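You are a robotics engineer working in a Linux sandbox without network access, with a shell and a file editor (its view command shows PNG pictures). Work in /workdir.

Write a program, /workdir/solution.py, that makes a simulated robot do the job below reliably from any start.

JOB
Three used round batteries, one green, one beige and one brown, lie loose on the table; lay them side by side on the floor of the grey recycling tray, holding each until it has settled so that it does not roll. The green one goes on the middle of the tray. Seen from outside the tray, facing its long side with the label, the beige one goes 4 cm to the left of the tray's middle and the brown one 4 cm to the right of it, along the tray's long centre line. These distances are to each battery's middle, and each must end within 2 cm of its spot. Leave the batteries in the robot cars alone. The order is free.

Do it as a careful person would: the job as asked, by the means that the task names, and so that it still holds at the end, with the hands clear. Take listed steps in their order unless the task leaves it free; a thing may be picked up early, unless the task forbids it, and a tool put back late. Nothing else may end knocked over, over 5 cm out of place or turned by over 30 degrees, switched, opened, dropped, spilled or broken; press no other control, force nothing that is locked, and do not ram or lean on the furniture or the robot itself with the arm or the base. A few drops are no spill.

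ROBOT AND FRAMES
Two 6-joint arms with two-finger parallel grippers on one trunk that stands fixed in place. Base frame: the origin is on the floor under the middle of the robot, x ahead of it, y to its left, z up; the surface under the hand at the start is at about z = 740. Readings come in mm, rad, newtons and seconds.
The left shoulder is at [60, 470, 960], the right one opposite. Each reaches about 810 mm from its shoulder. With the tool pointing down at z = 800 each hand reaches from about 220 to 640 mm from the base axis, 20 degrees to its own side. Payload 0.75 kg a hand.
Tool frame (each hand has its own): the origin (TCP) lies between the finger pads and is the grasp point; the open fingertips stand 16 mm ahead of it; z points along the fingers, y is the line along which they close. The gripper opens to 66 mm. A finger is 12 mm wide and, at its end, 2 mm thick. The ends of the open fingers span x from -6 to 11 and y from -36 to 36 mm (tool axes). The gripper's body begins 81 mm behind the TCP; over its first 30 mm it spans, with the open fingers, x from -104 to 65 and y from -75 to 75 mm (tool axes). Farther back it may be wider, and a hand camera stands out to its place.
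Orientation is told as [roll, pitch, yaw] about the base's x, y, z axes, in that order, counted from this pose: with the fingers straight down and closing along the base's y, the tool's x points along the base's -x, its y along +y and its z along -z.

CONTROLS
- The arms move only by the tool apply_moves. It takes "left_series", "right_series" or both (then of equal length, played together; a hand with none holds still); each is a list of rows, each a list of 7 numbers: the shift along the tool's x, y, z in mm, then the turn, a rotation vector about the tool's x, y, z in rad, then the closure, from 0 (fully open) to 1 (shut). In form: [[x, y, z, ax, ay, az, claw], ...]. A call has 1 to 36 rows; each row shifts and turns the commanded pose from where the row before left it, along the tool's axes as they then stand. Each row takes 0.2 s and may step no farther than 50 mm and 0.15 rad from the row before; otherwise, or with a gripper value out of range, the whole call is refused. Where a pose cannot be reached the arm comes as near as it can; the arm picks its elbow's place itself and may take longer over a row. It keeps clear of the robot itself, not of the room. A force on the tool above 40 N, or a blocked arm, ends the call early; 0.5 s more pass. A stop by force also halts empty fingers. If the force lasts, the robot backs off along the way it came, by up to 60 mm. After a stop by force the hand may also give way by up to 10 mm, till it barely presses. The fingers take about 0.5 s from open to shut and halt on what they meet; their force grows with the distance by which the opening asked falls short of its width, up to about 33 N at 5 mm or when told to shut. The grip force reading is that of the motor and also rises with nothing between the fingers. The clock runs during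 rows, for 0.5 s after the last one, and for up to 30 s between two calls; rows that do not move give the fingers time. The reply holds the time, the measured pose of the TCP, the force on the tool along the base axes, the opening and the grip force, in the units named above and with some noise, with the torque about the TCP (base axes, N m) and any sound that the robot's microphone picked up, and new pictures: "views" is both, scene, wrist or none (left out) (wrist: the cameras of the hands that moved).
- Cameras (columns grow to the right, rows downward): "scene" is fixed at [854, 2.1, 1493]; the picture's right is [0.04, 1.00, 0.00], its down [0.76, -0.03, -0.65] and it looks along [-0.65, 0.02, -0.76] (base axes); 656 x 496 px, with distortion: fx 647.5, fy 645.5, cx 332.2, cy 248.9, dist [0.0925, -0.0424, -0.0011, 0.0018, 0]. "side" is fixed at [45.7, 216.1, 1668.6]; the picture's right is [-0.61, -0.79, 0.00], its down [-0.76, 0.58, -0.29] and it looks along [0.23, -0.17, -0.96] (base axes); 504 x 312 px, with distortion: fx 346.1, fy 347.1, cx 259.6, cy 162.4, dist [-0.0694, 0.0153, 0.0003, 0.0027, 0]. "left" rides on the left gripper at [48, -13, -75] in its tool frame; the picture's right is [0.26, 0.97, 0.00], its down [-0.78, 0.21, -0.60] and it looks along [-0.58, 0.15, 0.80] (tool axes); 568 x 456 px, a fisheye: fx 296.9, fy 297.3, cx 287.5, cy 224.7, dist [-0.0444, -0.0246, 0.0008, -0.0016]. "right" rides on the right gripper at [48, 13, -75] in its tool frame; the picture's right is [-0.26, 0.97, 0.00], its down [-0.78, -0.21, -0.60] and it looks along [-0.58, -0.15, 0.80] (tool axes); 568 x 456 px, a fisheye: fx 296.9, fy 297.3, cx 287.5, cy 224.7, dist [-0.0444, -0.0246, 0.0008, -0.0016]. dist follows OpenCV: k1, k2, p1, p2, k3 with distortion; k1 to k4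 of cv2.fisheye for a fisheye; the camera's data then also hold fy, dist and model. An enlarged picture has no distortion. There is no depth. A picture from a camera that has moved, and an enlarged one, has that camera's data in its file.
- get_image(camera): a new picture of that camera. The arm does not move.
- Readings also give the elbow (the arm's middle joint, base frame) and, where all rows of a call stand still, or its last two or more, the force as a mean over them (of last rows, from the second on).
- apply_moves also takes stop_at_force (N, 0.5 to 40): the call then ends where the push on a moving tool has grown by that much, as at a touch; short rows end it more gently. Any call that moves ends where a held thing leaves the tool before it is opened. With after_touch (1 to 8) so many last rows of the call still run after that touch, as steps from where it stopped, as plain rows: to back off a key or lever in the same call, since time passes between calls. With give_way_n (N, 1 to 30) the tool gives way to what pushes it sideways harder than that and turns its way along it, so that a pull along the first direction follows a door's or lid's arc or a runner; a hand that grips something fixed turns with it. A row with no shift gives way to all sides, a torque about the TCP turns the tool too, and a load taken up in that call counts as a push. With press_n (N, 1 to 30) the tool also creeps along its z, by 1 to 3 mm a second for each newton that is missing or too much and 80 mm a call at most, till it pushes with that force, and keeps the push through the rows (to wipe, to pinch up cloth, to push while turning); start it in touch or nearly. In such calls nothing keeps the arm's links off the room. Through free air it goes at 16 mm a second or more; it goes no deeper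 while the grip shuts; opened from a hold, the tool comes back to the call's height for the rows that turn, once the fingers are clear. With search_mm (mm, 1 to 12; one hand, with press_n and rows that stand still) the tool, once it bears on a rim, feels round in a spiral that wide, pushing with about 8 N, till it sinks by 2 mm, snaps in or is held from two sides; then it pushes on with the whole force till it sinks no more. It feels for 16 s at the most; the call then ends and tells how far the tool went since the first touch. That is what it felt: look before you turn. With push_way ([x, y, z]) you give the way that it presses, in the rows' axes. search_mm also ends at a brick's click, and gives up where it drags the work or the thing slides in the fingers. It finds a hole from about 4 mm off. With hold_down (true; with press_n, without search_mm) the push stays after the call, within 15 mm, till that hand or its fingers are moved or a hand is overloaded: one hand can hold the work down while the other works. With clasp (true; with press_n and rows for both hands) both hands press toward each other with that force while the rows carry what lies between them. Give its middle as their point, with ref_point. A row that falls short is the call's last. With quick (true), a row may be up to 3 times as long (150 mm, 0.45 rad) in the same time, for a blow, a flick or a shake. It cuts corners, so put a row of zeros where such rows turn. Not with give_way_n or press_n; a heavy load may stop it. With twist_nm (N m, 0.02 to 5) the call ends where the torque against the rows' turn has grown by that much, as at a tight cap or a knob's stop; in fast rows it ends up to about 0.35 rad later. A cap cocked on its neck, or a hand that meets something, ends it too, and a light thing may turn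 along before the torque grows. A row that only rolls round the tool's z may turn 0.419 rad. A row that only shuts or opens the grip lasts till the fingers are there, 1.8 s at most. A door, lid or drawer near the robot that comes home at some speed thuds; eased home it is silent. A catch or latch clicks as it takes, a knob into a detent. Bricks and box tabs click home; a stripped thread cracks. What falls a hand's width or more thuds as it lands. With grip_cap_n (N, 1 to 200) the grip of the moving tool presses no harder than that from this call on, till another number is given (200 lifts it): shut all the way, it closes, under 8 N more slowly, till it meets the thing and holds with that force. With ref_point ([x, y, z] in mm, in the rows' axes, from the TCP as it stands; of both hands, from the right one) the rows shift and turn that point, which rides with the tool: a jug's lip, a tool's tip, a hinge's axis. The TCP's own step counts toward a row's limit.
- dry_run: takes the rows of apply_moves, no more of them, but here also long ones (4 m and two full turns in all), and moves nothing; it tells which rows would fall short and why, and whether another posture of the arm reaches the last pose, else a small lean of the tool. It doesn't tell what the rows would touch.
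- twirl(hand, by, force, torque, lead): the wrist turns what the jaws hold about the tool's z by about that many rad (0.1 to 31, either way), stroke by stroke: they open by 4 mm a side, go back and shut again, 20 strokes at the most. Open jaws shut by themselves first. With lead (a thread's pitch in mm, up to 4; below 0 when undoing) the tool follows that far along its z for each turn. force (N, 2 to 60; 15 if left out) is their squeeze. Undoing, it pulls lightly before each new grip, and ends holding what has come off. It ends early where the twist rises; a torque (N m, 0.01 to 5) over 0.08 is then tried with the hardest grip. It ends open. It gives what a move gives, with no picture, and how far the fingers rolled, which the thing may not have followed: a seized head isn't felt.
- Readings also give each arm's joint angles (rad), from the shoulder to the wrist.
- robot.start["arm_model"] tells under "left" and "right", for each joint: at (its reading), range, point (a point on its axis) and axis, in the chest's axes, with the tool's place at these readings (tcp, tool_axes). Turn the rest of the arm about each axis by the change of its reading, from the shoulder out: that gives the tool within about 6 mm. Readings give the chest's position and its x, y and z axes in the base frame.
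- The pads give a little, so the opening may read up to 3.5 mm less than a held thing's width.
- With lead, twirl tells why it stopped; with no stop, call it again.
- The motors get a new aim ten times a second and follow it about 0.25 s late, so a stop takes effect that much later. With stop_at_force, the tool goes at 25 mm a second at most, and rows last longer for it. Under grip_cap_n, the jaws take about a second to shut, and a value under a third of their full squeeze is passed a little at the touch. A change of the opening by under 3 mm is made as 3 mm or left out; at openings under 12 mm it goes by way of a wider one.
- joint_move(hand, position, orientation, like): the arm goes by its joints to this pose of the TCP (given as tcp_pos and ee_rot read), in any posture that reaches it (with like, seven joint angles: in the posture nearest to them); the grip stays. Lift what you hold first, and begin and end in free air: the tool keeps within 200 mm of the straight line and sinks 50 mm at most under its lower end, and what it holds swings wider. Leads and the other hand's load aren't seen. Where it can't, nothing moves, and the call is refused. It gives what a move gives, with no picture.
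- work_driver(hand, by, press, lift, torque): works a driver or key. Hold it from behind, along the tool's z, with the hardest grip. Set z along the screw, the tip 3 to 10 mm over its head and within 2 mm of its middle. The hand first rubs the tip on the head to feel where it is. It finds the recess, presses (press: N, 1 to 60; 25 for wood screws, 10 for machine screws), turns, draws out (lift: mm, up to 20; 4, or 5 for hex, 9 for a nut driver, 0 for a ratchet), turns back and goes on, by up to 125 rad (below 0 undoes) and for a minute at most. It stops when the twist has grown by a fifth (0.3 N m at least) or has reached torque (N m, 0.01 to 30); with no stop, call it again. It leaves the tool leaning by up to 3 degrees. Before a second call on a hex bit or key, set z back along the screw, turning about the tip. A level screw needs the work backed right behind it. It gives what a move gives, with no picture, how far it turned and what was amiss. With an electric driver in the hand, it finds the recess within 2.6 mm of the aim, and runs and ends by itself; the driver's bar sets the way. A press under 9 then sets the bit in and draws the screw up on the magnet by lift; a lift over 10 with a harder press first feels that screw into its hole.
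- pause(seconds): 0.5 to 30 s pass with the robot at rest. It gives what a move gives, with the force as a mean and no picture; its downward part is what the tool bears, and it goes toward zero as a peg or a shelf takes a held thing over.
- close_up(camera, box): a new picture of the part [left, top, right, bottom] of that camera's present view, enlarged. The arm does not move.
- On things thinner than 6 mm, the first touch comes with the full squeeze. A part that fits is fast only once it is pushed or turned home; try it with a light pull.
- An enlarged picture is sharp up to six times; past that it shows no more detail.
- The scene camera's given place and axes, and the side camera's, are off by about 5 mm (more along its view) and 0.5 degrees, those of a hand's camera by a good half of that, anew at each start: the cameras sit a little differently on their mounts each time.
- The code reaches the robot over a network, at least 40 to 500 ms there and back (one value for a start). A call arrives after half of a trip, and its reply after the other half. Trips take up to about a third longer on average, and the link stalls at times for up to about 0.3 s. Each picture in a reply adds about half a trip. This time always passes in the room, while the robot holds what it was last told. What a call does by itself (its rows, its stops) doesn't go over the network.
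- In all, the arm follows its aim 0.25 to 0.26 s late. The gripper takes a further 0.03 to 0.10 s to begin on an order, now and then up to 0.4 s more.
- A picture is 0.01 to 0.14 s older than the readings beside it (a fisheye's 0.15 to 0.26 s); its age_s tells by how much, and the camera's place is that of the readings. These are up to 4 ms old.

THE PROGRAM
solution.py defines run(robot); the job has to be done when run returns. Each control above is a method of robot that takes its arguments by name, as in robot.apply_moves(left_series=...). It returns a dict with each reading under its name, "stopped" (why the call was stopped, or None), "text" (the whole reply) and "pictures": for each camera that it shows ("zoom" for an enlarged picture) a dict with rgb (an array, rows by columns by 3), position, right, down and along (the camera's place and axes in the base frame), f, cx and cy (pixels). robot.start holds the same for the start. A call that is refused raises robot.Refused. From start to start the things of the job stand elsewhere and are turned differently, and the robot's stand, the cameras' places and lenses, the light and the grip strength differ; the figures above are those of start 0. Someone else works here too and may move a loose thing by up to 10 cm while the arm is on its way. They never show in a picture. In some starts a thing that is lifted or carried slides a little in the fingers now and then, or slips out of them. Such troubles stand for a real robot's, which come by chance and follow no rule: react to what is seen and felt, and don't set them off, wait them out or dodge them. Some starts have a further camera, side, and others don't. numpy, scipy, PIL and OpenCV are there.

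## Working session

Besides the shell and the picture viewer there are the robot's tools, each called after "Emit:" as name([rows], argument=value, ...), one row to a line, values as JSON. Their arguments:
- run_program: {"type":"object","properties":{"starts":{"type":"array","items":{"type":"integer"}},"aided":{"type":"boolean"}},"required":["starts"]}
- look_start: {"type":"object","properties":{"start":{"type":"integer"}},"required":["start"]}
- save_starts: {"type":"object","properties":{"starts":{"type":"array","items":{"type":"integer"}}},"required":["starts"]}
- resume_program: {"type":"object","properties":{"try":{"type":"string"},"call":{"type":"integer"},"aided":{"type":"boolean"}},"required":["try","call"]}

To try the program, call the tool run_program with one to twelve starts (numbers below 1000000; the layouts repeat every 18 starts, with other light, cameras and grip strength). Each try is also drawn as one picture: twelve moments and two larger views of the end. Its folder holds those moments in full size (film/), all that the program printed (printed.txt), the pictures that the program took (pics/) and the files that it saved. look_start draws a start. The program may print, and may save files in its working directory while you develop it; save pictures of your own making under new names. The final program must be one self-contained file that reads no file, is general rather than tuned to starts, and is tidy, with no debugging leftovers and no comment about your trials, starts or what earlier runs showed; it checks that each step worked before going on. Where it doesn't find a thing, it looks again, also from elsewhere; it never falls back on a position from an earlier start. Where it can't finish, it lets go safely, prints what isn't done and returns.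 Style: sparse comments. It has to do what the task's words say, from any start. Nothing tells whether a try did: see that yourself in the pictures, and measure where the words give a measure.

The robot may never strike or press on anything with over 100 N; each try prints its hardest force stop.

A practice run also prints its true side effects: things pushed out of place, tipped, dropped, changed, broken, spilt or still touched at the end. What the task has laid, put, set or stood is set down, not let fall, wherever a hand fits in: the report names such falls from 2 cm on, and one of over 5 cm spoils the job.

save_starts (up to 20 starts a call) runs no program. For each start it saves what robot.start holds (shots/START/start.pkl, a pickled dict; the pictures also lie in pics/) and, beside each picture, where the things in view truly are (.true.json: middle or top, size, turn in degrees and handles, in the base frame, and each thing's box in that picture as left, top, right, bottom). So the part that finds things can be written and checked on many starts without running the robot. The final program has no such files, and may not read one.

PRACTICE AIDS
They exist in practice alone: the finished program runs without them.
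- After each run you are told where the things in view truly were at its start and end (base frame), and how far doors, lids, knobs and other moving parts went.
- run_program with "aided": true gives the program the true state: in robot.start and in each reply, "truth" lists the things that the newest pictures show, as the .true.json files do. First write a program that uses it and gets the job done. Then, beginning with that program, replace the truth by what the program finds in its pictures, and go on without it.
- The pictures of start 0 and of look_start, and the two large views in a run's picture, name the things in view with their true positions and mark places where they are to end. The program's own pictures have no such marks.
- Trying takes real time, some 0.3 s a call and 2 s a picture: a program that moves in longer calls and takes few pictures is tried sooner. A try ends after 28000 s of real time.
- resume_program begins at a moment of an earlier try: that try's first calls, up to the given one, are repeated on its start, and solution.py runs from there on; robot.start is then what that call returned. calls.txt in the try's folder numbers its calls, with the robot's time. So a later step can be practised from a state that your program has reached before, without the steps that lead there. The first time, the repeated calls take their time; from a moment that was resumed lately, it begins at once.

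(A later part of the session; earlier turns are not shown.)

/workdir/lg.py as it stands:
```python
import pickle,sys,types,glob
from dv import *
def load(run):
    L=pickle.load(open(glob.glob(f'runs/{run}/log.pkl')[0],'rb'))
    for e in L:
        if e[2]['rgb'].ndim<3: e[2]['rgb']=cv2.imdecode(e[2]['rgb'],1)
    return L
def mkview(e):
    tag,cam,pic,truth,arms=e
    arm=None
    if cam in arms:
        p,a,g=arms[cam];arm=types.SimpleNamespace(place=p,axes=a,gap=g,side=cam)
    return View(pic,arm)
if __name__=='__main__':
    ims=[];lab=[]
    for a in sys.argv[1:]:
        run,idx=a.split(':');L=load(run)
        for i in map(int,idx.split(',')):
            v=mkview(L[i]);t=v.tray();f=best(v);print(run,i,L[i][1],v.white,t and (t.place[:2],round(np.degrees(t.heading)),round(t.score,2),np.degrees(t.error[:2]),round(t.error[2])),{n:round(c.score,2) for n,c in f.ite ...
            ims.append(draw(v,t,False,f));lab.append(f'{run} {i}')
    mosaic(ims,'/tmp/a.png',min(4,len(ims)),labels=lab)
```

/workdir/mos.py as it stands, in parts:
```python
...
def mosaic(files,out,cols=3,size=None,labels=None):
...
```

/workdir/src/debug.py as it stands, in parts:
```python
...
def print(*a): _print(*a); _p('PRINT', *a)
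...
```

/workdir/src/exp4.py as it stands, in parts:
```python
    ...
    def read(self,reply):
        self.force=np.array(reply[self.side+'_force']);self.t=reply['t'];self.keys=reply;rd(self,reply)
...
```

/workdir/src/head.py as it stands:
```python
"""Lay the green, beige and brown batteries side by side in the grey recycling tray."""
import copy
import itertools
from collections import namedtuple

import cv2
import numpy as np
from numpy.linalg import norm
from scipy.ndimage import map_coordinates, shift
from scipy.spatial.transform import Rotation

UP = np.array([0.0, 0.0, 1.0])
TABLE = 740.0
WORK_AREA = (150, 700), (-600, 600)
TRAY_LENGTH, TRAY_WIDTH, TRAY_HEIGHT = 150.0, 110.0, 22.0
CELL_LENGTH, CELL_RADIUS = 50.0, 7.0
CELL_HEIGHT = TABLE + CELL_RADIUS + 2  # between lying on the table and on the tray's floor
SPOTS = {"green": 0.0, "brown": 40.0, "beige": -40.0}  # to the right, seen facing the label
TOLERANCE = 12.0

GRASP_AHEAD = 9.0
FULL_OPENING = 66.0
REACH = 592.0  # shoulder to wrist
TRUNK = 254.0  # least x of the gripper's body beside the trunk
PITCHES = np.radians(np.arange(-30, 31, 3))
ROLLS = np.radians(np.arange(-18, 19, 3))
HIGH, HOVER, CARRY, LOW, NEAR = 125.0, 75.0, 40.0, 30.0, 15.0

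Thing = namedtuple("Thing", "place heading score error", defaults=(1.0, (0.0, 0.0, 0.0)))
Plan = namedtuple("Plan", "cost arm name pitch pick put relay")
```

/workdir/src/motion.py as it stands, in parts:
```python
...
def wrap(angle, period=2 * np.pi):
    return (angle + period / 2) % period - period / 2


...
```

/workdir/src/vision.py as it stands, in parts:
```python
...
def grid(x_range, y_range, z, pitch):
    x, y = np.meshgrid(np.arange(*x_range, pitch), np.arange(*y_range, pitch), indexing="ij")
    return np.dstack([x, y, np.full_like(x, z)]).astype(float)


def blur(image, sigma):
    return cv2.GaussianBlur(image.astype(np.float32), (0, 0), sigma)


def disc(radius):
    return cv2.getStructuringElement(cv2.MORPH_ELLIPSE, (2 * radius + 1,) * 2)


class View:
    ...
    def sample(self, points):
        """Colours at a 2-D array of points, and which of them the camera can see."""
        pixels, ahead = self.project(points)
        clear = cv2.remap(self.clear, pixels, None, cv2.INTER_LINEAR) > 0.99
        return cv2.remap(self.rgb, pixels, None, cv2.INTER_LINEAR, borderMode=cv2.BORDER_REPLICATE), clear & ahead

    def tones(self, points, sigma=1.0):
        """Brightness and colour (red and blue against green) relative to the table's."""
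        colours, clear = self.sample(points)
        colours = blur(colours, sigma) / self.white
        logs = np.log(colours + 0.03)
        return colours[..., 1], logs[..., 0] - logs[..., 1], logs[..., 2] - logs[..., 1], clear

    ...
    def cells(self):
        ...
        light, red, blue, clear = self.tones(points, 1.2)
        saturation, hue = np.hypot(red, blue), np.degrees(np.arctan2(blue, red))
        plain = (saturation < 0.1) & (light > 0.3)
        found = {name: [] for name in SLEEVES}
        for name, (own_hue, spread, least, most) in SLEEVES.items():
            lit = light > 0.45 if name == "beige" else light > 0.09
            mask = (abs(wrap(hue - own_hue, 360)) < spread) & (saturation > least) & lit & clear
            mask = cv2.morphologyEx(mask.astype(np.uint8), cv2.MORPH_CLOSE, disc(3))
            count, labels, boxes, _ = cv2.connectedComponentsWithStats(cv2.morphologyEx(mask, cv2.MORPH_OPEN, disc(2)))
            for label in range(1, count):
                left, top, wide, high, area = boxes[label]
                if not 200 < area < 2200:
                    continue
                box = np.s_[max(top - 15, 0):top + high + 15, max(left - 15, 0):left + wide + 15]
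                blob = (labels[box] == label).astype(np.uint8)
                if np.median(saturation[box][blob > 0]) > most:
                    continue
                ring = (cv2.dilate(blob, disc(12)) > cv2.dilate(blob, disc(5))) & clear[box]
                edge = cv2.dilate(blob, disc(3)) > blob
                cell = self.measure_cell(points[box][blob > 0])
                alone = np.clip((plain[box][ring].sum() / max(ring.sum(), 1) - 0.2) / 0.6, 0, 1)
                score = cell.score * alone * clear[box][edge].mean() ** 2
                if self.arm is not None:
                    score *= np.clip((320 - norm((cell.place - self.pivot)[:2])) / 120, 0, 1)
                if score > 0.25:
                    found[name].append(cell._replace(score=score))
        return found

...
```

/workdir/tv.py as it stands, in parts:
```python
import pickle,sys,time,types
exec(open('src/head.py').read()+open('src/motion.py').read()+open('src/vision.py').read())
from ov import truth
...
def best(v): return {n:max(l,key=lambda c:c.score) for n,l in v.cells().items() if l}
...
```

```bash
cd /workdir && cut -c1-200 $(ls -d runs/*_start0 | tail -1)/debug.txt
```

```text
low     14.0 at [330.5 208.8 777.7] cmd [ 0.5  1.1 -0.1] F [ 2.3 -4.1  5.4] gap 36.0
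near    16.0 at [330.6 209.  756.3] cmd [0.5 1.  0.3] F [ 2.6 -3.   4.7] gap 36.0
down    17.2 at [330.6 209.5 754.5] cmd [0.5 0.5 0.8] F [ 2.5 -3.2  5.1] gap 36.0
down    18.4 at [330.4 209.8 752.5] cmd [0.7 0.2 1.6] F [ 1.7 -2.8  5.1] gap 36.0
down    19.6 at [329.8 210.5 750.6] cmd [ 1.3 -0.5  2.2] F [-1.2  0.3  4.9] gap 36.0
down    20.8 at [330.  210.7 749.8] cmd [ 1.2 -0.7  1.8] F [-2.6  0.3  5.3] gap 36.0
down    22.1 at [329.9 210.8 748.9] cmd [ 1.3 -0.9  1.5] F [0.5 1.1 6. ] gap 36.0
down    23.3 at [330.2 210.5 748.5] cmd [ 1.1 -0.6  0.7] F [-0.4  0.1  8.8] gap 36.0
down    24.5 at [330.3 210.5 748.5] cmd [ 1.2 -0.8 -0.5] F [-1.3  1.2 10.3] gap 36.1
down    25.7 at [330.3 210.5 748.4] cmd [ 1.5 -1.  -1.5] F [-2.   0.5 14.2] gap 36.1
down    27.0 at [330.4 210.5 748.5] cmd [ 1.8 -1.5 -2.6] F [-5.9  6.4 18.7] gap 36.3
down    28.2 at [330.5 210.4 748.3] cmd [ 2.1 -1.7 -3.5] F [-2.9  3.  22.9] gap 36.6
down    29.4 at [330.5 210.4 748.3] cmd [ 2.5 -2.1 -4.5] F [-6.4  5.2 23.1] gap 36.6
down    30.6 at [330.6 210.3 748.3] cmd [ 2.9 -2.4 -5.5] F [-8.7 10.2 26.7] gap 36.8
back    31.9 at [330.6 210.3 748.3] cmd [ 2.4 -2.  -4.5] F [-8.9  9.5 23.7] gap 36.8
back    33.1 at [330.5 210.4 748.3] cmd [ 2.1 -1.7 -3.5] F [-3.   3.1 21.2] gap 36.6
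back    34.3 at [330.5 210.4 748.3] cmd [ 1.7 -1.3 -2.4] F [-3.4  2.5 19.1] gap 36.4
back    35.5 at [330.4 210.4 748.3] cmd [ 1.4 -0.9 -1.4] F [ 0.7 -0.6 16.7] gap 36.4
back    36.7 at [330.3 210.4 748.3] cmd [ 1.2 -0.7 -0.3] F [ 0.7 -1.  14.2] gap 36.4
back    38.0 at [330.3 210.4 748.3] cmd [ 1.  -0.5  0.9] F [ 0.1 -1.1 11.5] gap 36.3
back    39.2 at [330.2 210.5 748.3] cmd [ 1.  -0.5  2.1] F [ 6.8 -6.6  8.8] gap 36.1
back    40.4 at [330.1 210.5 748.3] cmd [ 1.  -0.5  3.3] F [ 5.4 -6.1  7.1] gap 36.1
back    41.6 at [330.1 210.5 748.3] cmd [ 1.  -0.5  4.5] F [ 3.9 -4.   3.2] gap 36.0
shut    43.5 at [329.5 211.4 748.4] cmd [ 1.6 -1.5  4.4] F [ 1.5 -1.7  0.5] gap 0.0
open    45.3 at [330.4 211.9 748.5] cmd [ 0.7 -1.9  4.3] F [ 2.2 -1.5  1.3] gap 35.9
low     56.8 at [344.5 -89.2 775.2] cmd [ 1.6 -0.6  2.5] F [1.4 2.7 4.7] gap 36.0
near    58.8 at [344.2 -89.9 754.4] cmd [ 2.1 -0.   2.3] F [2.6 4.3 5.3] gap 36.0
down    60.0 at [344.4 -90.7 752.7] cmd [1.9 0.8 2.8] F [0.8 2.6 5.9] gap 36.0
down    61.3 at [344.3 -90.8 751.6] cmd [2.  0.9 2.6] F [0.5 2.6 5.2] gap 36.0
down    62.5 at [344.  -91.7 749.3] cmd [2.3 1.8 3.7] F [-2.9 -3.6  4.8] gap 36.0
down    63.7 at [344.1 -91.8 748.9] cmd [2.2 2.  2.9] F [-1.6 -1.3  5.1] gap 36.0
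down    64.9 at [343.9 -92.1 747.5] cmd [2.6 2.4 3.2] F [-3.9 -4.2  8.1] gap 35.9
down    66.1 at [344.  -92.1 747.5] cmd [2.6 2.6 2. ] F [-5.1 -6.3  9.5] gap 35.7
down    67.4 at [344.1 -92.  747.5] cmd [2.7 2.7 0.9] F [ -8.8 -11.9  11.9] gap 35.5
down    68.6 at [344.3 -92.  747.4] cmd [ 2.6  2.9 -0. ] F [-1.5  0.4 15.1] gap 35.4
down    69.8 at [344.3 -92.  747.4] cmd [ 2.9  3.3 -1. ] F [-2.1 -1.4 16.1] gap 35.2
down    71.0 at [344.3 -92.  747.4] cmd [ 3.4  3.8 -1.9] F [-7.8 -8.5 18.7] gap 35.2
down    72.2 at [344.4 -92.  747.3] cmd [ 3.6  4.1 -2.8] F [-8.  -8.9 20.4] gap 35.2
down    73.5 at [344.6 -92.  747.4] cmd [ 3.7  4.6 -3.8] F [-15.9 -19.8  21.7] gap 35.1
down    74.7 at [344.8 -91.9 747.3] cmd [ 4.   5.1 -4.5] F [ -7.7 -10.1  25.2] gap 34.8
down    75.9 at [344.9 -91.9 747.3] cmd [ 4.4  5.7 -5.3] F [-14.  -18.7  24.3] gap 34.8
the right arm was stopped: stopped in row 3 (right hand): the force on the tool passed its limit at 40 N (the readings are from after the stop); the commanded pose is now the measured one
low     90.1 at [348.9 -87.9 772. ] cmd [ 0.9 -5.4 11.3] F [-2.9  5.7  3.6] gap 36.0
near    92.1 at [349.4 -91.  750.5] cmd [ 1.8 -7.7 12.5] F [-11.9  21.3   4.5] gap 36.0
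down    93.3 at [350.1 -92.2 750. ] cmd [ 1.2 -6.7 11.8] F [-14.5  27.5   5.8] gap 36.0
down    94.5 at [350.3 -92.7 750. ] cmd [ 1.1 -6.5 10.6] F [-14.6  28.1   6.2] gap 36.0
down    95.8 at [350.3 -92.9 750.1] cmd [ 1.2 -6.7  9.3] F [-14.3  27.5   7.8] gap 36.0
down    97.0 at [350.4 -93.3 750.1] cmd [ 1.2 -6.6  8.1] F [-16.4  30.    9.4] gap 36.0
down    98.2 at [351.  -94.  750.3] cmd [ 0.7 -6.2  6.6] F [-15.8  32.2   9. ] gap 36.0
down    99.4 at [351.  -94.2 750.3] cmd [ 0.8 -6.3  5.4] F [-14.3  28.    9.9] gap 36.1
the left arm was stopped: stopped in row 3 (left hand): the force on the tool passed its limit at 40 N (the readings are from after the stop); the commanded pose is now the measured one
['left_force', 'left_mean force', 'left_gripper_force', 'right_force', 'right_mean force', 'right_gripper_force'] t: 107.3
left_tcp_pos: [328.4, 428.9, 941.6]
left_ee_rot: [0.0, -0.029, -1.0]
left_force: [12.2, -3.5, -0.7]
left_mean force: [12.88, -2.52, -0.51]
left_ft_torque: [-0.11, -0.35, 0.06]
left_finger_gap: 66.0
left_gripper_force: 0.1
left_joint angles: [0.134, -0.213, 0.0, 2.213, 0.024, 1.124, -0.876]
left_elbow: [55.3, 471.0, 1266.0]
right_tcp_pos: [328.6, -431.4, 940.4]
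right_ee_rot: [0.002, -0.017, 1.006]
right_force: [2.2, -0.5, 0.4]
right_mean force: [1.86, -0.46, 0.36]
right_ft_torque: [0.03, 0.15, -0.02]
right_finger_gap: 66.0
right_gripper_force: 0.1
right_joint angles: [0.131, -0.206, 0.0, 2.21, 0.016, 1.129, -0.88]
right_elbow: [56.9, -470.1, 1266.1]
left joints allow a turn about the tool's z of: [2.094, -3.84]
chest position: [-0.0, -0.1, 959.9]
chest axes: [[1.0, 0.0, 0.0], [0.0, 1.0, 0.0], [0.0, 0.0, 1.0]]
stops so far: 2, the hardest at 40 N
```

```bash
cd /workdir && export OMP_NUM_THREADS=1 OPENBLAS_NUM_THREADS=1; cat > t7.py <<'EOF'
from lg import *
L=load('011_start0');ims=[]
for i in(36,38,50,52,59,69):
    v=mkview(L[i]);p=v.arm.place
    P=grid((p[0]-40,p[0]+40),(p[1]-45,p[1]+45),749,.5);light,red,blue,clear=v.tones(P,2.4)
    sat,hue=np.hypot(red,blue),np.degrees(np.arctan2(blue,red))
    im=v.sample(P)[0].astype(np.uint8)[...,::-1]
    h,sp,le,mo=SLEEVES['brown'];m=(abs(wrap(hue-h,360))<sp)&(sat>le)&(light>.09)&clear
    print(i,np.percentile(sat[m],[10,50,90])*100,np.percentile(hue[(sat>.1)&(light<.5)&clear],[10,50,90]),np.percentile(light[m],[10,50,90])*100)
    g=lambda x:cv2.cvtColor(np.clip(x*255,0,255).astype(np.uint8),cv2.COLOR_GRAY2BGR)
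    ims+=[im,g(m*1.),g(sat*clear),g((hue+90)/120*clear)]
mosaic(ims,'/tmp/a.png',8,size=(240,213))
EOF
python t7.py
```

```text
36 [11.1 19.2 31. ] [-38.7 -30.  -26.1] [36.4 43.8 57.3]
38 [12.4 21.5 36.1] [-38.  -31.5 -25.1] [28.  34.4 44.7]
50 [11.9 21.2 35.4] [-37.3 -31.1 -24.8] [28.5 34.9 45.2]
52 [11.5 20.  37.4] [-39.9 -32.9 -26.2] [18.9 26.6 34.1]
59 [12.9 21.8 33.7] [-44.9 -34.5 -28.6] [32.2 40.  49.8]
69 [13.4 21.8 32.8] [-51.1 -36.2 -28. ] [17.8 30.3 41.4]
```

View /tmp/a.png

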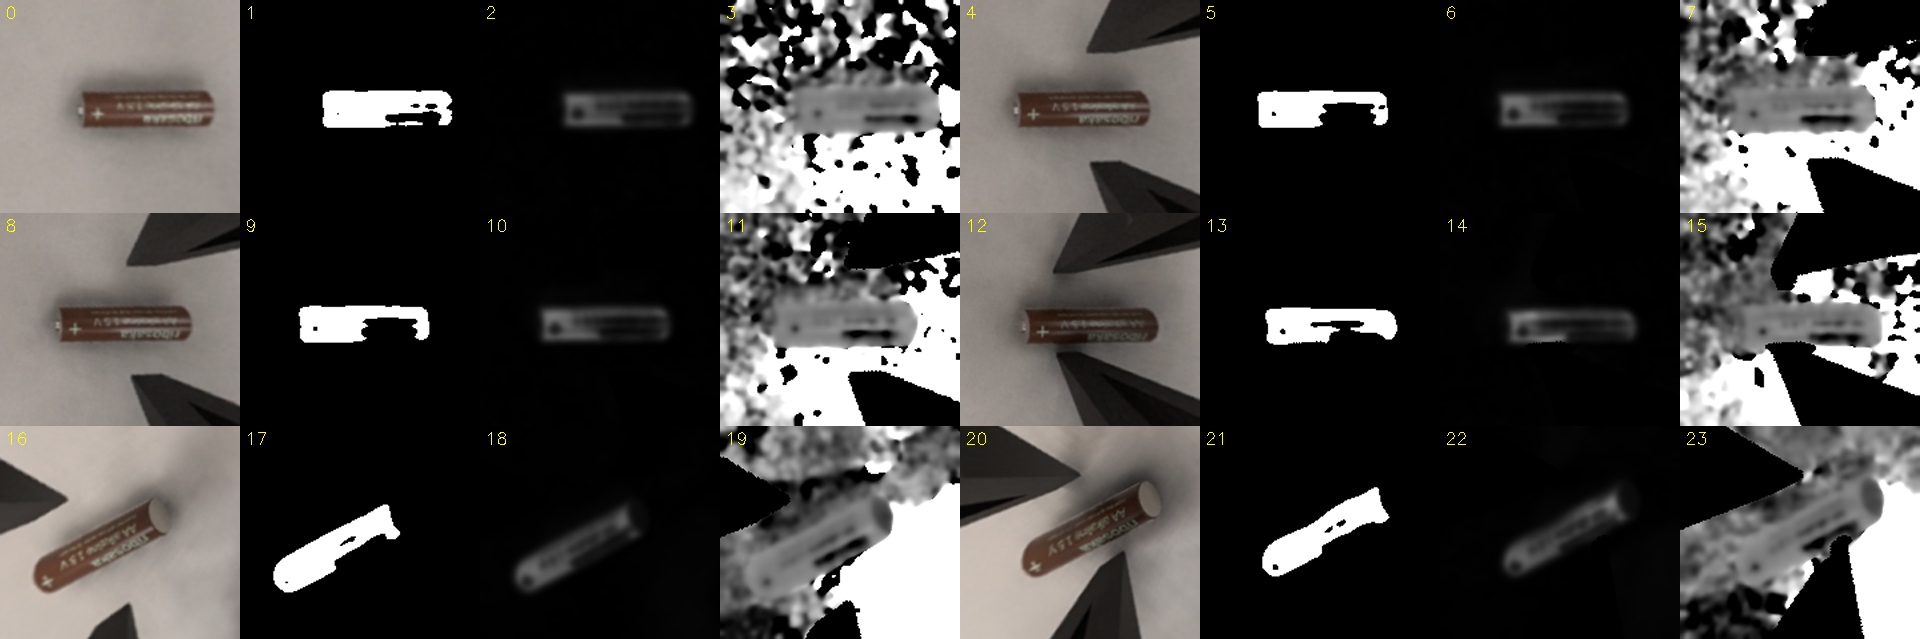

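```bash
cd /workdir && export OMP_NUM_THREADS=1 OPENBLAS_NUM_THREADS=1; python - <<'EOF'
s=open('src/vision.py').read()
s=s.replace('''        colours = blur(colours, sigma) / self.white
        logs = np.log(colours + 0.03)
        return colours[..., 1], logs''','''        logs = blur(np.log(colours / self.white + 0.03), sigma)
        return np.exp(logs[..., 1]) - 0.03, logs''')
s=s.replace('''cv2.connectedComponentsWithStats(cv2.morphologyEx(mask, cv2.MORPH_OPEN, disc(2)))''','''cv2.connectedComponentsWithStats(cv2.morphologyEx(mask, cv2.MORPH_OPEN, disc(1)))''')
s=s.replace('''                if np.median(saturation[box][blob > 0]) > most:
                    continue
''','''                if np.median(saturation[box][blob > 0]) > most:
                    continue
                # Print leaves notches in a sleeve's colour.
                cv2.fillConvexPoly(blob, cv2.convexHull(cv2.findNonZero(blob)), 1)
''')
s=s.replace("score = cell.score * alone * clear[box][edge].mean() ** 2","score = cell.score * alone * clear[box][edge].mean() ** 2 * min(area / blob.sum() / 0.7, 1) ** 2")
open('src/vision.py','w').write(s)
EOF
python tv.py 0 78 | cut -c1-200; cat > t8.py <<'EOF'
from lg import *
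for run in sys.argv[1:]:
  L=load(run);s=''
  for i,e in enumerate(L):
    if e[1] not in e[4]: continue
    v=mkview(e)
    if v.arm.gap<20: continue
    f=best(v);s+=f" {i}:"+','.join(f"{n[:2]}{c.score:.2f}" for n,c in f.items() if norm(c.place-v.arm.place)<150)
  print(run,s)
EOF
python t8.py 011_start0 003_start0
```

```text
32.8176064491272
['scene'] green 78 err [ 6.9 13.6 18.8] yaw [1.2 3.2 6.1] score [83.3 88.5 93.1] miss []
['scene'] brown 78 err [ 7.1 13.6 19.2] yaw [1.7 4.  6.2] score [73.1 87.5 95.8] miss []
    BAD (21, 'scene', 'brown') [153.1 -73.4] 0.34 [ 625.6 -127.1  749. ]
    BAD (21, 'scene', 'brown') [127.6  86.7] 0.3 [ 643.4 -227.3  749. ]
    BAD (27, 'scene', 'brown') [160.7  29.7] 0.32 [ 491.9 -247.2  749. ]
    BAD (62, 'scene', 'brown') [227.1  64.9] 0.37 [ 569.7 -140.5  749. ]
['scene'] beige 78 err [ 7.3 13.8 19.2] yaw [2.4 5.1 7.8] score [56.6 79.3 90.8] miss []
    BAD (12, 'scene', 'beige') [359.6 -44.4] 0.35 [443.  550.2 749. ]
    BAD (38, 'scene', 'beige') [331.9 -50.9] 0.34 [410.8 493.  749. ]
    BAD (63, 'scene', 'beige') [686.6  -5.2] 0.26 [ 691.1 -282.3  749. ]
    BAD (66, 'scene', 'beige') [348.9  66.7] 0.48 [447.2 539.  749. ]
['scene'] tray 78 err [ 7.8 14.8 18.3] yaw [0.2 0.7 1.5] score [57.3 74.5 86.2] miss []
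['side'] green 75 err [ 4.2  7.  15.7] yaw [0.4 1.  3.6] score [59.3 80.  86.3] miss [1, 24, 49]
    BAD (9, 'side', 'green') [539.6  88. ] 0.42 [ 676.7 -590.4  749. ]
['side'] brown 77 err [ 4.5  7.8 17.1] yaw [1.4 2.8 4.1] score [41.8 54.5 76.7] miss []
    BAD (37, 'side', 'brown') [247.6  12.3] 0.4 [ 619. -248.  749.]
    BAD (45, 'side', 'brown') [374.4   5.1] 0.26 [ 693.6 -325.8  749. ]
    BAD (69, 'side', 'brown') [176.   -0.3] 0.49 [219.9  22.4 749. ]
    BAD (72, 'side', 'brown') [344.1   6.4] 0.35 [ 198.  -327.4  749. ]
    BAD (72, 'side', 'brown') [434.6 -18.6] 0.49 [ 247.4 -532.9  749. ]
    BAD (72, 'side', 'brown') [ 85.9 -29.2] 0.39 [ 427.2 -184.1  749. ]
    BAD (72, 'side', 'brown') [331.  41.] 0.36 [442.3 134.4 749. ]
    BAD (72, 'side', 'brown') [729.7  12.4] 0.56 [551.2 539.7 749. ]
    BAD (72, 'side', 'brown') [194.  -19.7] 0.31 [611.2 -21.7 749. ]
    BAD (75, 'side', 'brown') [408.4  21.4] 0.38 [207.4  33.6 749. ]
['side'] beige 76 err [ 3.9  6.5 15.6] yaw [0.5 1.8 3.4] score [60.  72.9 85.1] miss [22, 73]
    BAD (4, 'side', 'beige') [388.5 -66.9] 0.25 [552.9 542.2 749. ]
    BAD (9, 'side', 'beige') [828.5  15.3] 0.45 [ 688.1 -452.4  749. ]
    BAD (13, 'side', 'beige') [446.3 -31.3] 0.3 [661.4 -43.6 749. ]
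    BAD (16, 'side', 'beige') [835.7   4.7] 0.38 [ 689.9 -288.7  749. ]
    BAD (17, 'side', 'beige') [566.7 -28.1] 0.27 [ 474.8 -239.4  749. ]
    BAD (20, 'side', 'beige') [319.2 -65.5] 0.39 [403.6 481.6 749. ]
    BAD (25, 'side', 'beige') [663.7  -8.1] 0.74 [ 688.8 -324.4  749. ]
    BAD (27, 'side', 'beige') [358.7 -83.8] 0.33 [455.7 588.  749. ]
    BAD (27, 'side', 'beige') [417.3  -6.1] 0.26 [ 469.9 -102.6  749. ]
    BAD (27, 'side', 'beige') [677.2  -1.4] 0.27 [ 690.7 -270.9  749. ]
    BAD (31, 'side', 'beige') [792.4   0.6] 0.61 [ 694.1 -441.9  749. ]
    BAD (33, 'side', 'beige') [500.8 -65.9] 0.33 [481.3 -99.2 749. ]
    BAD (33, 'side', 'beige') [745.2  -4.3] 0.4 [ 693.4 -280.   749. ]
    BAD (34, 'side', 'beige') [823.8   0.2] 0.48 [ 690. -275.  749.]
    BAD (39, 'side', 'beige') [534.8 -48.4] 0.25 [ 641.8 -106.8  749. ]
    BAD (40, 'side', 'beige') [382.2 -54.8] 0.26 [556.8 531.3 749. ]
    BAD (41, 'side', 'beige') [235.5 -61.8] 0.28 [467.9 534.4 749. ]
    BAD (45, 'side', 'beige') [808.5   5. ] 0.42 [ 691.6 -427.4  749. ]
    BAD (48, 'side', 'beige') [337.5 -63.1] 0.39 [447.7 527.5 749. ]
    BAD (49, 'side', 'beige') [378.7 -70.1] 0.31 [564.2 574.7 749. ]
    BAD (51, 'side', 'beige') [740.3   3.2] 0.29 [ 691.8 -275.2  749. ]
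    BAD (52, 'side', 'beige') [824.2   1.1] 0.4 [ 692.  -274.4  749. ]
    BAD (53, 'side', 'beige') [551.3  32.5] 0.42 [ 559.7 -178.9  749. ]
    BAD (54, 'side', 'beige') [408.  -79.3] 0.63 [559.  590.1 749. ]
    BAD (55, 'side', 'beige') [185.3 -61.4] 0.26 [505.1 515.6 749. ]
    BAD (56, 'side', 'beige') [320.7 -57.9] 0.35 [406.2 482.6 749. ]
    BAD (57, 'side', 'beige') [757.5  -3.3] 0.67 [ 694.4 -328.7  749. ]
    BAD (58, 'side', 'beige') [383.5 -63.5] 0.27 [551.7 536.9 749. ]
    BAD (63, 'side', 'beige') [390.4 -54.1] 0.31 [531.7 -31.4 749. ]
    BAD (72, 'side', 'beige') [399.9 -67.8] 0.33 [554.7 583.1 749. ]
    BAD (75, 'side', 'beige') [504.7 -88.8] 0.43 [630.4 -78.8 749. ]
    BAD (77, 'side', 'beige') [531.2  85.7] 0.34 [ 488.2 -144.5  749. ]
['side'] tray 75 err [ 4.4  7.7 25.3] yaw [ 0.3  0.8 89. ] score [55.1 76.7 85.4] miss [2, 54, 58]
    BAD (77, 'side', 'tray') [ 25.3 -89. ] 0.55 [368.1  34.4 740. ]
011_start0  2: 3:be0.94 4:be0.96 5:be0.84 6:be0.82 7:be0.97 8:be0.94 9:be0.97 10:be0.97 11:be0.92 14:be0.96 15:be0.97 16:be0.97 17:be0.98 18:be0.88 21:be0.93 22:be0.94 25:gr0.96,br0.98 26:gr0.96,br0.98 27:gr0.99,br0.94 28:gr0.99,br0.92 29:gr0.88,br0.33 32:gr0.84,be0.97 33:gr0.84,be0.97 36:br0.98 37:br0.98 38:br0.97 39:br0.97 40:br0.99 41:br0.97 42:br0.98 43:br0.98 44:br0.98 45:br0.99 46:br0.98 47:br0.98 48:br0.98 49:br0.97 50:br0.99 51:br0.99 52:br0.72 53:br0.99,be0.92 54:br0.98,be0.86 57:br0.99,be0.75 58:br0.99,be0.73 59:br1.00 60:br1.00 63:br0.99,be0.41 64:br0.98,be0.40 65:br1.00 66:br1.00 67:br1.00 68:br1.00 69:br0.90 71:gr0.89,br0.99,be1.00 72:gr0.89,br0.99,be1.00
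003_start0  1: 2: 3: 4:gr0.98,br0.96 5:gr1.00,br0.94 6:gr0.95,br0.76 12:gr0.32 13:gr0.84 15: 16: 17: 23:gr0.49 24:gr0.95 25:gr0.79,br0.28 26:gr0.66 27:gr0.39 33: 34:gr0.80 36:be0.94 37:be0.98 38:be0.88 39:be0.75 44:br0.97 45:gr0.56,be0.92
```

```bash
cd /workdir && cat build.sh && cat src/head.py src/motion.py
```

```text
cd /workdir; { cat src/head.py src/motion.py; printf '\n\n'; cat src/vision.py src/job.py; [ "$1" = final ] || cat src/debug.py; } > solution.py; python -m pyflakes solution.py 2>/dev/null; python -c "import ast;ast.parse(open('solution.py').read())"
"""Lay the green, beige and brown batteries side by side in the grey recycling tray."""
import copy
import itertools
from collections import namedtuple

import cv2
import numpy as np
from numpy.linalg import norm
from scipy.ndimage import map_coordinates, shift
from scipy.spatial.transform import Rotation

UP = np.array([0.0, 0.0, 1.0])
TABLE = 740.0
WORK_AREA = (150, 700), (-600, 600)
TRAY_LENGTH, TRAY_WIDTH, TRAY_HEIGHT = 150.0, 110.0, 22.0
CELL_LENGTH, CELL_RADIUS = 50.0, 7.0
CELL_HEIGHT = TABLE + CELL_RADIUS + 2  # between lying on the table and on the tray's floor
SPOTS = {"green": 0.0, "brown": 40.0, "beige": -40.0}  # to the right, seen facing the label
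TOLERANCE = 12.0

GRASP_AHEAD = 9.0
FULL_OPENING = 66.0
REACH = 592.0  # shoulder to wrist
TRUNK = 254.0  # least x of the gripper's body beside the trunk
PITCHES = np.radians(np.arange(-30, 31, 3))
ROLLS = np.radians(np.arange(-18, 19, 3))
HIGH, HOVER, CARRY, LOW, NEAR = 125.0, 75.0, 40.0, 30.0, 15.0

Thing = namedtuple("Thing", "place heading score error", defaults=(1.0, (0.0, 0.0, 0.0)))
Plan = namedtuple("Plan", "cost arm name pitch pick put relay")
# ---------------------------------------------------------------- arms

def unit(angle):
    return np.array([np.cos(angle), np.sin(angle), 0.0])


def wrap(angle, period=2 * np.pi):
    return (angle + period / 2) % period - period / 2


def turn(vector):
    return cv2.Rodrigues(np.asarray(vector, float))[0]


def turn_vector(matrix):
    return Rotation.from_matrix(matrix).as_rotvec()


def hand_axes(heading, pitch=0.0, roll=0.0):
    """Tool axes for a battery along `heading`, tipped about the closing line and about the battery."""
    return turn(UP * heading) @ turn([roll, 0, 0]) @ turn([0, pitch, 0]) @ np.diag([-1.0, 1, -1])


def split_axes(axes):
    """The lean (a level rotation vector) and the heading that make up these tool axes."""
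    way = np.cross(-UP, axes[:, 2])
    lean = way * np.arctan2(norm(way), -axes[2, 2]) / max(norm(way), 1e-9)
    ahead = turn(-lean) @ -axes[:, 0]
    return lean, np.arctan2(ahead[1], ahead[0])


class Setback(Exception):
    """A step did not work out; the job looks again and carries on."""


class Arm:
    """One arm. Its poses are those of the grasp point, where a held battery's middle lies."""

    JOINTS = [0, 1, 3, 4, 5, 6]

    def __init__(self, robot, side):
        self.robot, self.side = robot, side
        self.sign = 1 if side == "left" else -1
        model = robot.start["arm_model"][side]
        chest = np.array(robot.start["chest position"], float)
        self.zero, self.points, self.pins = (np.array(model[key], float)[self.JOINTS] for key in ("at", "point", "axis"))
        self.points += chest
        self.pins /= norm(self.pins, axis=1, keepdims=True)
        self.tool = Rotation.from_matrix(np.array(model["tool_axes"]).T).as_matrix()
        self.tip = chest + model["tcp"] + GRASP_AHEAD * self.tool[:, 2]
        self.shoulder = self.points[1]
        self.forearm = norm(self.tip - self.points[4])
        self.read(robot.start)
        self.command = self.aim = (self.place, self.axes)
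        self.opening = FULL_OPENING
        self.in_step = False

    def read(self, reply):
        self.axes = Rotation.from_euler("xyz", reply[self.side + "_ee_rot"]).as_matrix() @ hand_axes(0)
        self.place = reply[self.side + "_tcp_pos"] + GRASP_AHEAD * self.axes[:, 2]
        self.gap = reply[self.side + "_finger_gap"]
        self.joints = np.array(reply[self.side + "_joint angles"])[self.JOINTS]
        if reply["stopped"]:
            self.command = self.aim = (self.place, self.axes)
            self.in_step = False
            raise Setback(f"the {self.side} arm was stopped: {reply['stopped']}")

    def forward(self, joints):
        spin, offset, points, pins = np.eye(3), np.zeros(3), [], []
        for point, pin, angle in zip(self.points, self.pins, joints - self.zero):
            points.append(spin @ point + offset)
            pins.append(spin @ pin)
            step = turn(pins[-1] * angle)
            spin, offset = step @ spin, step @ (offset - points[-1]) + points[-1]
        place = spin @ self.tip + offset
        return place, spin @ self.tool, np.vstack([np.cross(pins, place - points).T, np.transpose(pins)])

    def inverse(self, place, axes, joints):
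        for _ in range(60):
            at, at_axes, jacobian = self.forward(joints)
            miss = np.r_[place - at, turn_vector(axes @ at_axes.T)]
            if norm(miss[:3]) < 0.02 and norm(miss[3:]) < 1e-4:
                return joints
            step = np.linalg.lstsq(jacobian, miss, rcond=None)[0]
            joints = joints + step * min(1, 0.3 / abs(step).max())
        raise Setback(f"a pose is out of the {self.side} arm's reach")

    def dead_band(self, place):
        """How far each joint's command has to lead it, against friction and weight, to turn it down and up."""
        lever = norm((place - self.shoulder)[:2])
        return np.array([[-2.5, -0.083 * lever, -17, -2.5, -4, -4], [2.5, -2, 1, 2.5, 5, 4]]) / 1000

    def bearing(self, place):
        return np.arctan2(*(place - self.shoulder)[1::-1])

    def stretch(self, place, axes):
        return norm(place - self.forearm * axes[:, 2] - self.shoulder)

    def wrist_turn(self, place, axes):
        return wrap(split_axes(axes)[1] - self.bearing(place))

    def strains(self, place, heading, margin=0.0):
        """The cost of holding a battery that lies here, for each pitch, way round and roll."""
        pitch, yaw, roll = np.meshgrid(PITCHES, [heading, heading + np.pi], ROLLS, indexing="ij")
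        ahead, aside = -np.sin(pitch), np.sin(roll) * np.cos(pitch)
        pointing = np.stack([ahead * np.cos(yaw) - aside * np.sin(yaw), ahead * np.sin(yaw) + aside * np.cos(yaw),
                             -np.cos(roll) * np.cos(pitch)], axis=-1)
        spare = np.minimum(REACH - norm(place - self.forearm * pointing - self.shoulder, axis=-1),
                           place[0] - 150 * pointing[..., 0] - TRUNK)
        wrist = abs(wrap(yaw - self.bearing(place)))
        cost = (roll / 0.12) ** 2 + (pitch / 0.28) ** 2 + (wrist / 2.2) ** 4 + (np.maximum(20 - spare, 0) / 12) ** 2
        return np.where((spare >= margin) & (wrist < 2.7), cost, np.inf)

    def holds(self, thing, margin=0.0, stay=False):
        """For each pitch, the least cost of holding a battery that lies so, and the heading and roll for it."""
        costs = self.strains(thing.place, thing.heading, margin)
        if stay:
            costs[:, int(unit(thing.heading) @ self.aim[1][:, 0] < 0)] += 3
        flips, rolls = np.divmod(costs.reshape(len(PITCHES), -1).argmin(axis=1), len(ROLLS))
        return costs.min(axis=(1, 2)), thing.heading + np.pi * flips, ROLLS[rolls]

    def above(self, place, axes, height):
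        """The pose from which the fingers point at a place, drawn in where that is out of reach."""
        place = place - height * axes[:, 2]
        return place - max(self.stretch(place, axes) - REACH, 0) * unit(self.bearing(place)), axes

    def line(self, start, end, shares):
        """Poses along a straight line, turning the way that the wrist allows."""
        leans = [split_axes(axes)[0] for _, axes in (start, end)]
        headings = [self.bearing(place) + self.wrist_turn(place, axes) for place, axes in (start, end)]
        return [(start[0] + s * (end[0] - start[0]),
                 turn(leans[0] + s * (leans[1] - leans[0])) @ hand_axes(headings[0] + s * (headings[1] - headings[0])))
                for s in shares]

    def rows(self, poses, longest=48.0, widest=0.145):
        rows, (place, axes) = [], self.command
        tcp = place - GRASP_AHEAD * axes[:, 2]
        for place, new_axes in poses:
            new_tcp = place - GRASP_AHEAD * new_axes[:, 2]
            slide, spin = axes.T @ (new_tcp - tcp), turn_vector(axes.T @ new_axes)
            parts = int(max(norm(slide) / longest, norm(spin) / widest)) + 1
            for part in range(parts):
                step = np.r_[turn(-spin * part / parts) @ slide / parts, spin / parts, 1 - self.opening / FULL_OPENING]
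                rows.append(step.tolist())
            tcp, axes = new_tcp, new_axes
        return rows

    def can_follow(self, poses):
        path = [pose for leg in zip([self.command] + poses, poses) for pose in self.line(*leg, (0.33, 0.67, 1))]
        reply = self.robot.dry_run(**{self.side + "_series": self.rows(path, np.inf, np.inf)})
        return "short" not in reply["text"]

    def play(self, poses):
        rows = self.rows(poses)
        for first in range(0, len(rows), 36):
            self.read(self.robot.apply_moves(**{self.side + "_series": rows[first:first + 36]}))
        self.command = poses[-1]

    def synchronise(self):
        """Rows are steps from the commanded pose, which is unknown at the start and after a stop."""
        pose = (self.place, self.axes)
        self.read(self.robot.joint_move(
            hand=self.side, position=(self.place - GRASP_AHEAD * self.axes[:, 2]).tolist(),
            orientation=Rotation.from_matrix(self.axes @ hand_axes(0)).as_euler("xyz").tolist(),
            like=np.insert(self.joints, 2, 0).tolist()))
        self.command = self.aim = pose
        self.in_step = True

    def move(self, place, axes=None, step=30.0, start=None):
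        """Go straight to a pose, leading each joint through its dead band."""
        end = (np.array(place, float), self.aim[1] if axes is None else axes)
        start = start or (self.place, self.axes)
        swing = abs(self.wrist_turn(*end) + self.bearing(end[0]) - self.wrist_turn(*start) - self.bearing(start[0]))
        count = int(max(norm(end[0] - start[0]) / step, swing / 0.12, norm(turn_vector(end[1] @ start[1].T)) / 0.1)) + 1
        shares = np.arange(1, count + 1) / count
        if count > 2:
            shares = np.r_[0.4 / count, shares[:-1], 1 - 0.3 / count, 1]
        joints = self.inverse(*start, self.joints)
        lead = self.inverse(*self.command, joints) - joints
        poses = []
        for pose in self.line(start, end, shares):
            ahead = self.inverse(*pose, joints)
            lead = np.clip(lead + 12 * (ahead - joints), *self.dead_band(pose[0]))
            joints = ahead
            poses.append(self.forward(joints + lead)[:2])
        self.play(poses + poses[-1:] * 2)
        self.aim = end

    def rise(self, height):
        if self.place[2] < CELL_HEIGHT + height - 5:
            self.move(*self.above(self.place, self.aim[1], CELL_HEIGHT + height - self.place[2]), step=12)

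    def park(self):
        home = np.array([330.0, self.sign * 430, TABLE + 190])
        if norm(self.place - home) > 20:
            self.rise(HOVER)
            self.opening = FULL_OPENING
            self.move(home, hand_axes(-self.sign * 1.0), step=40)

    def holding(self):
        return self.opening == 0 and self.gap > 4

    def grip(self, opening, wait=3):
        self.opening = opening
        self.play([self.command] * wait)

    def feel_down(self, lowest):
        """Sink in small steps till the hand no longer follows, then take the pressure off."""
        stalled = []
        while len(stalled) < 2 or self.place[2] - self.aim[0][2] < 4:
            if self.aim[0][2] < lowest:
                raise Setback("the hand met no surface")
            command, height = self.command, self.place[2]
            self.move(self.aim[0] + 2.5 * self.aim[1][:, 2], start=self.aim)
            stalled = stalled + [command] if height - self.place[2] < 0.9 else []
        self.play([stalled[0]] * 2)
```

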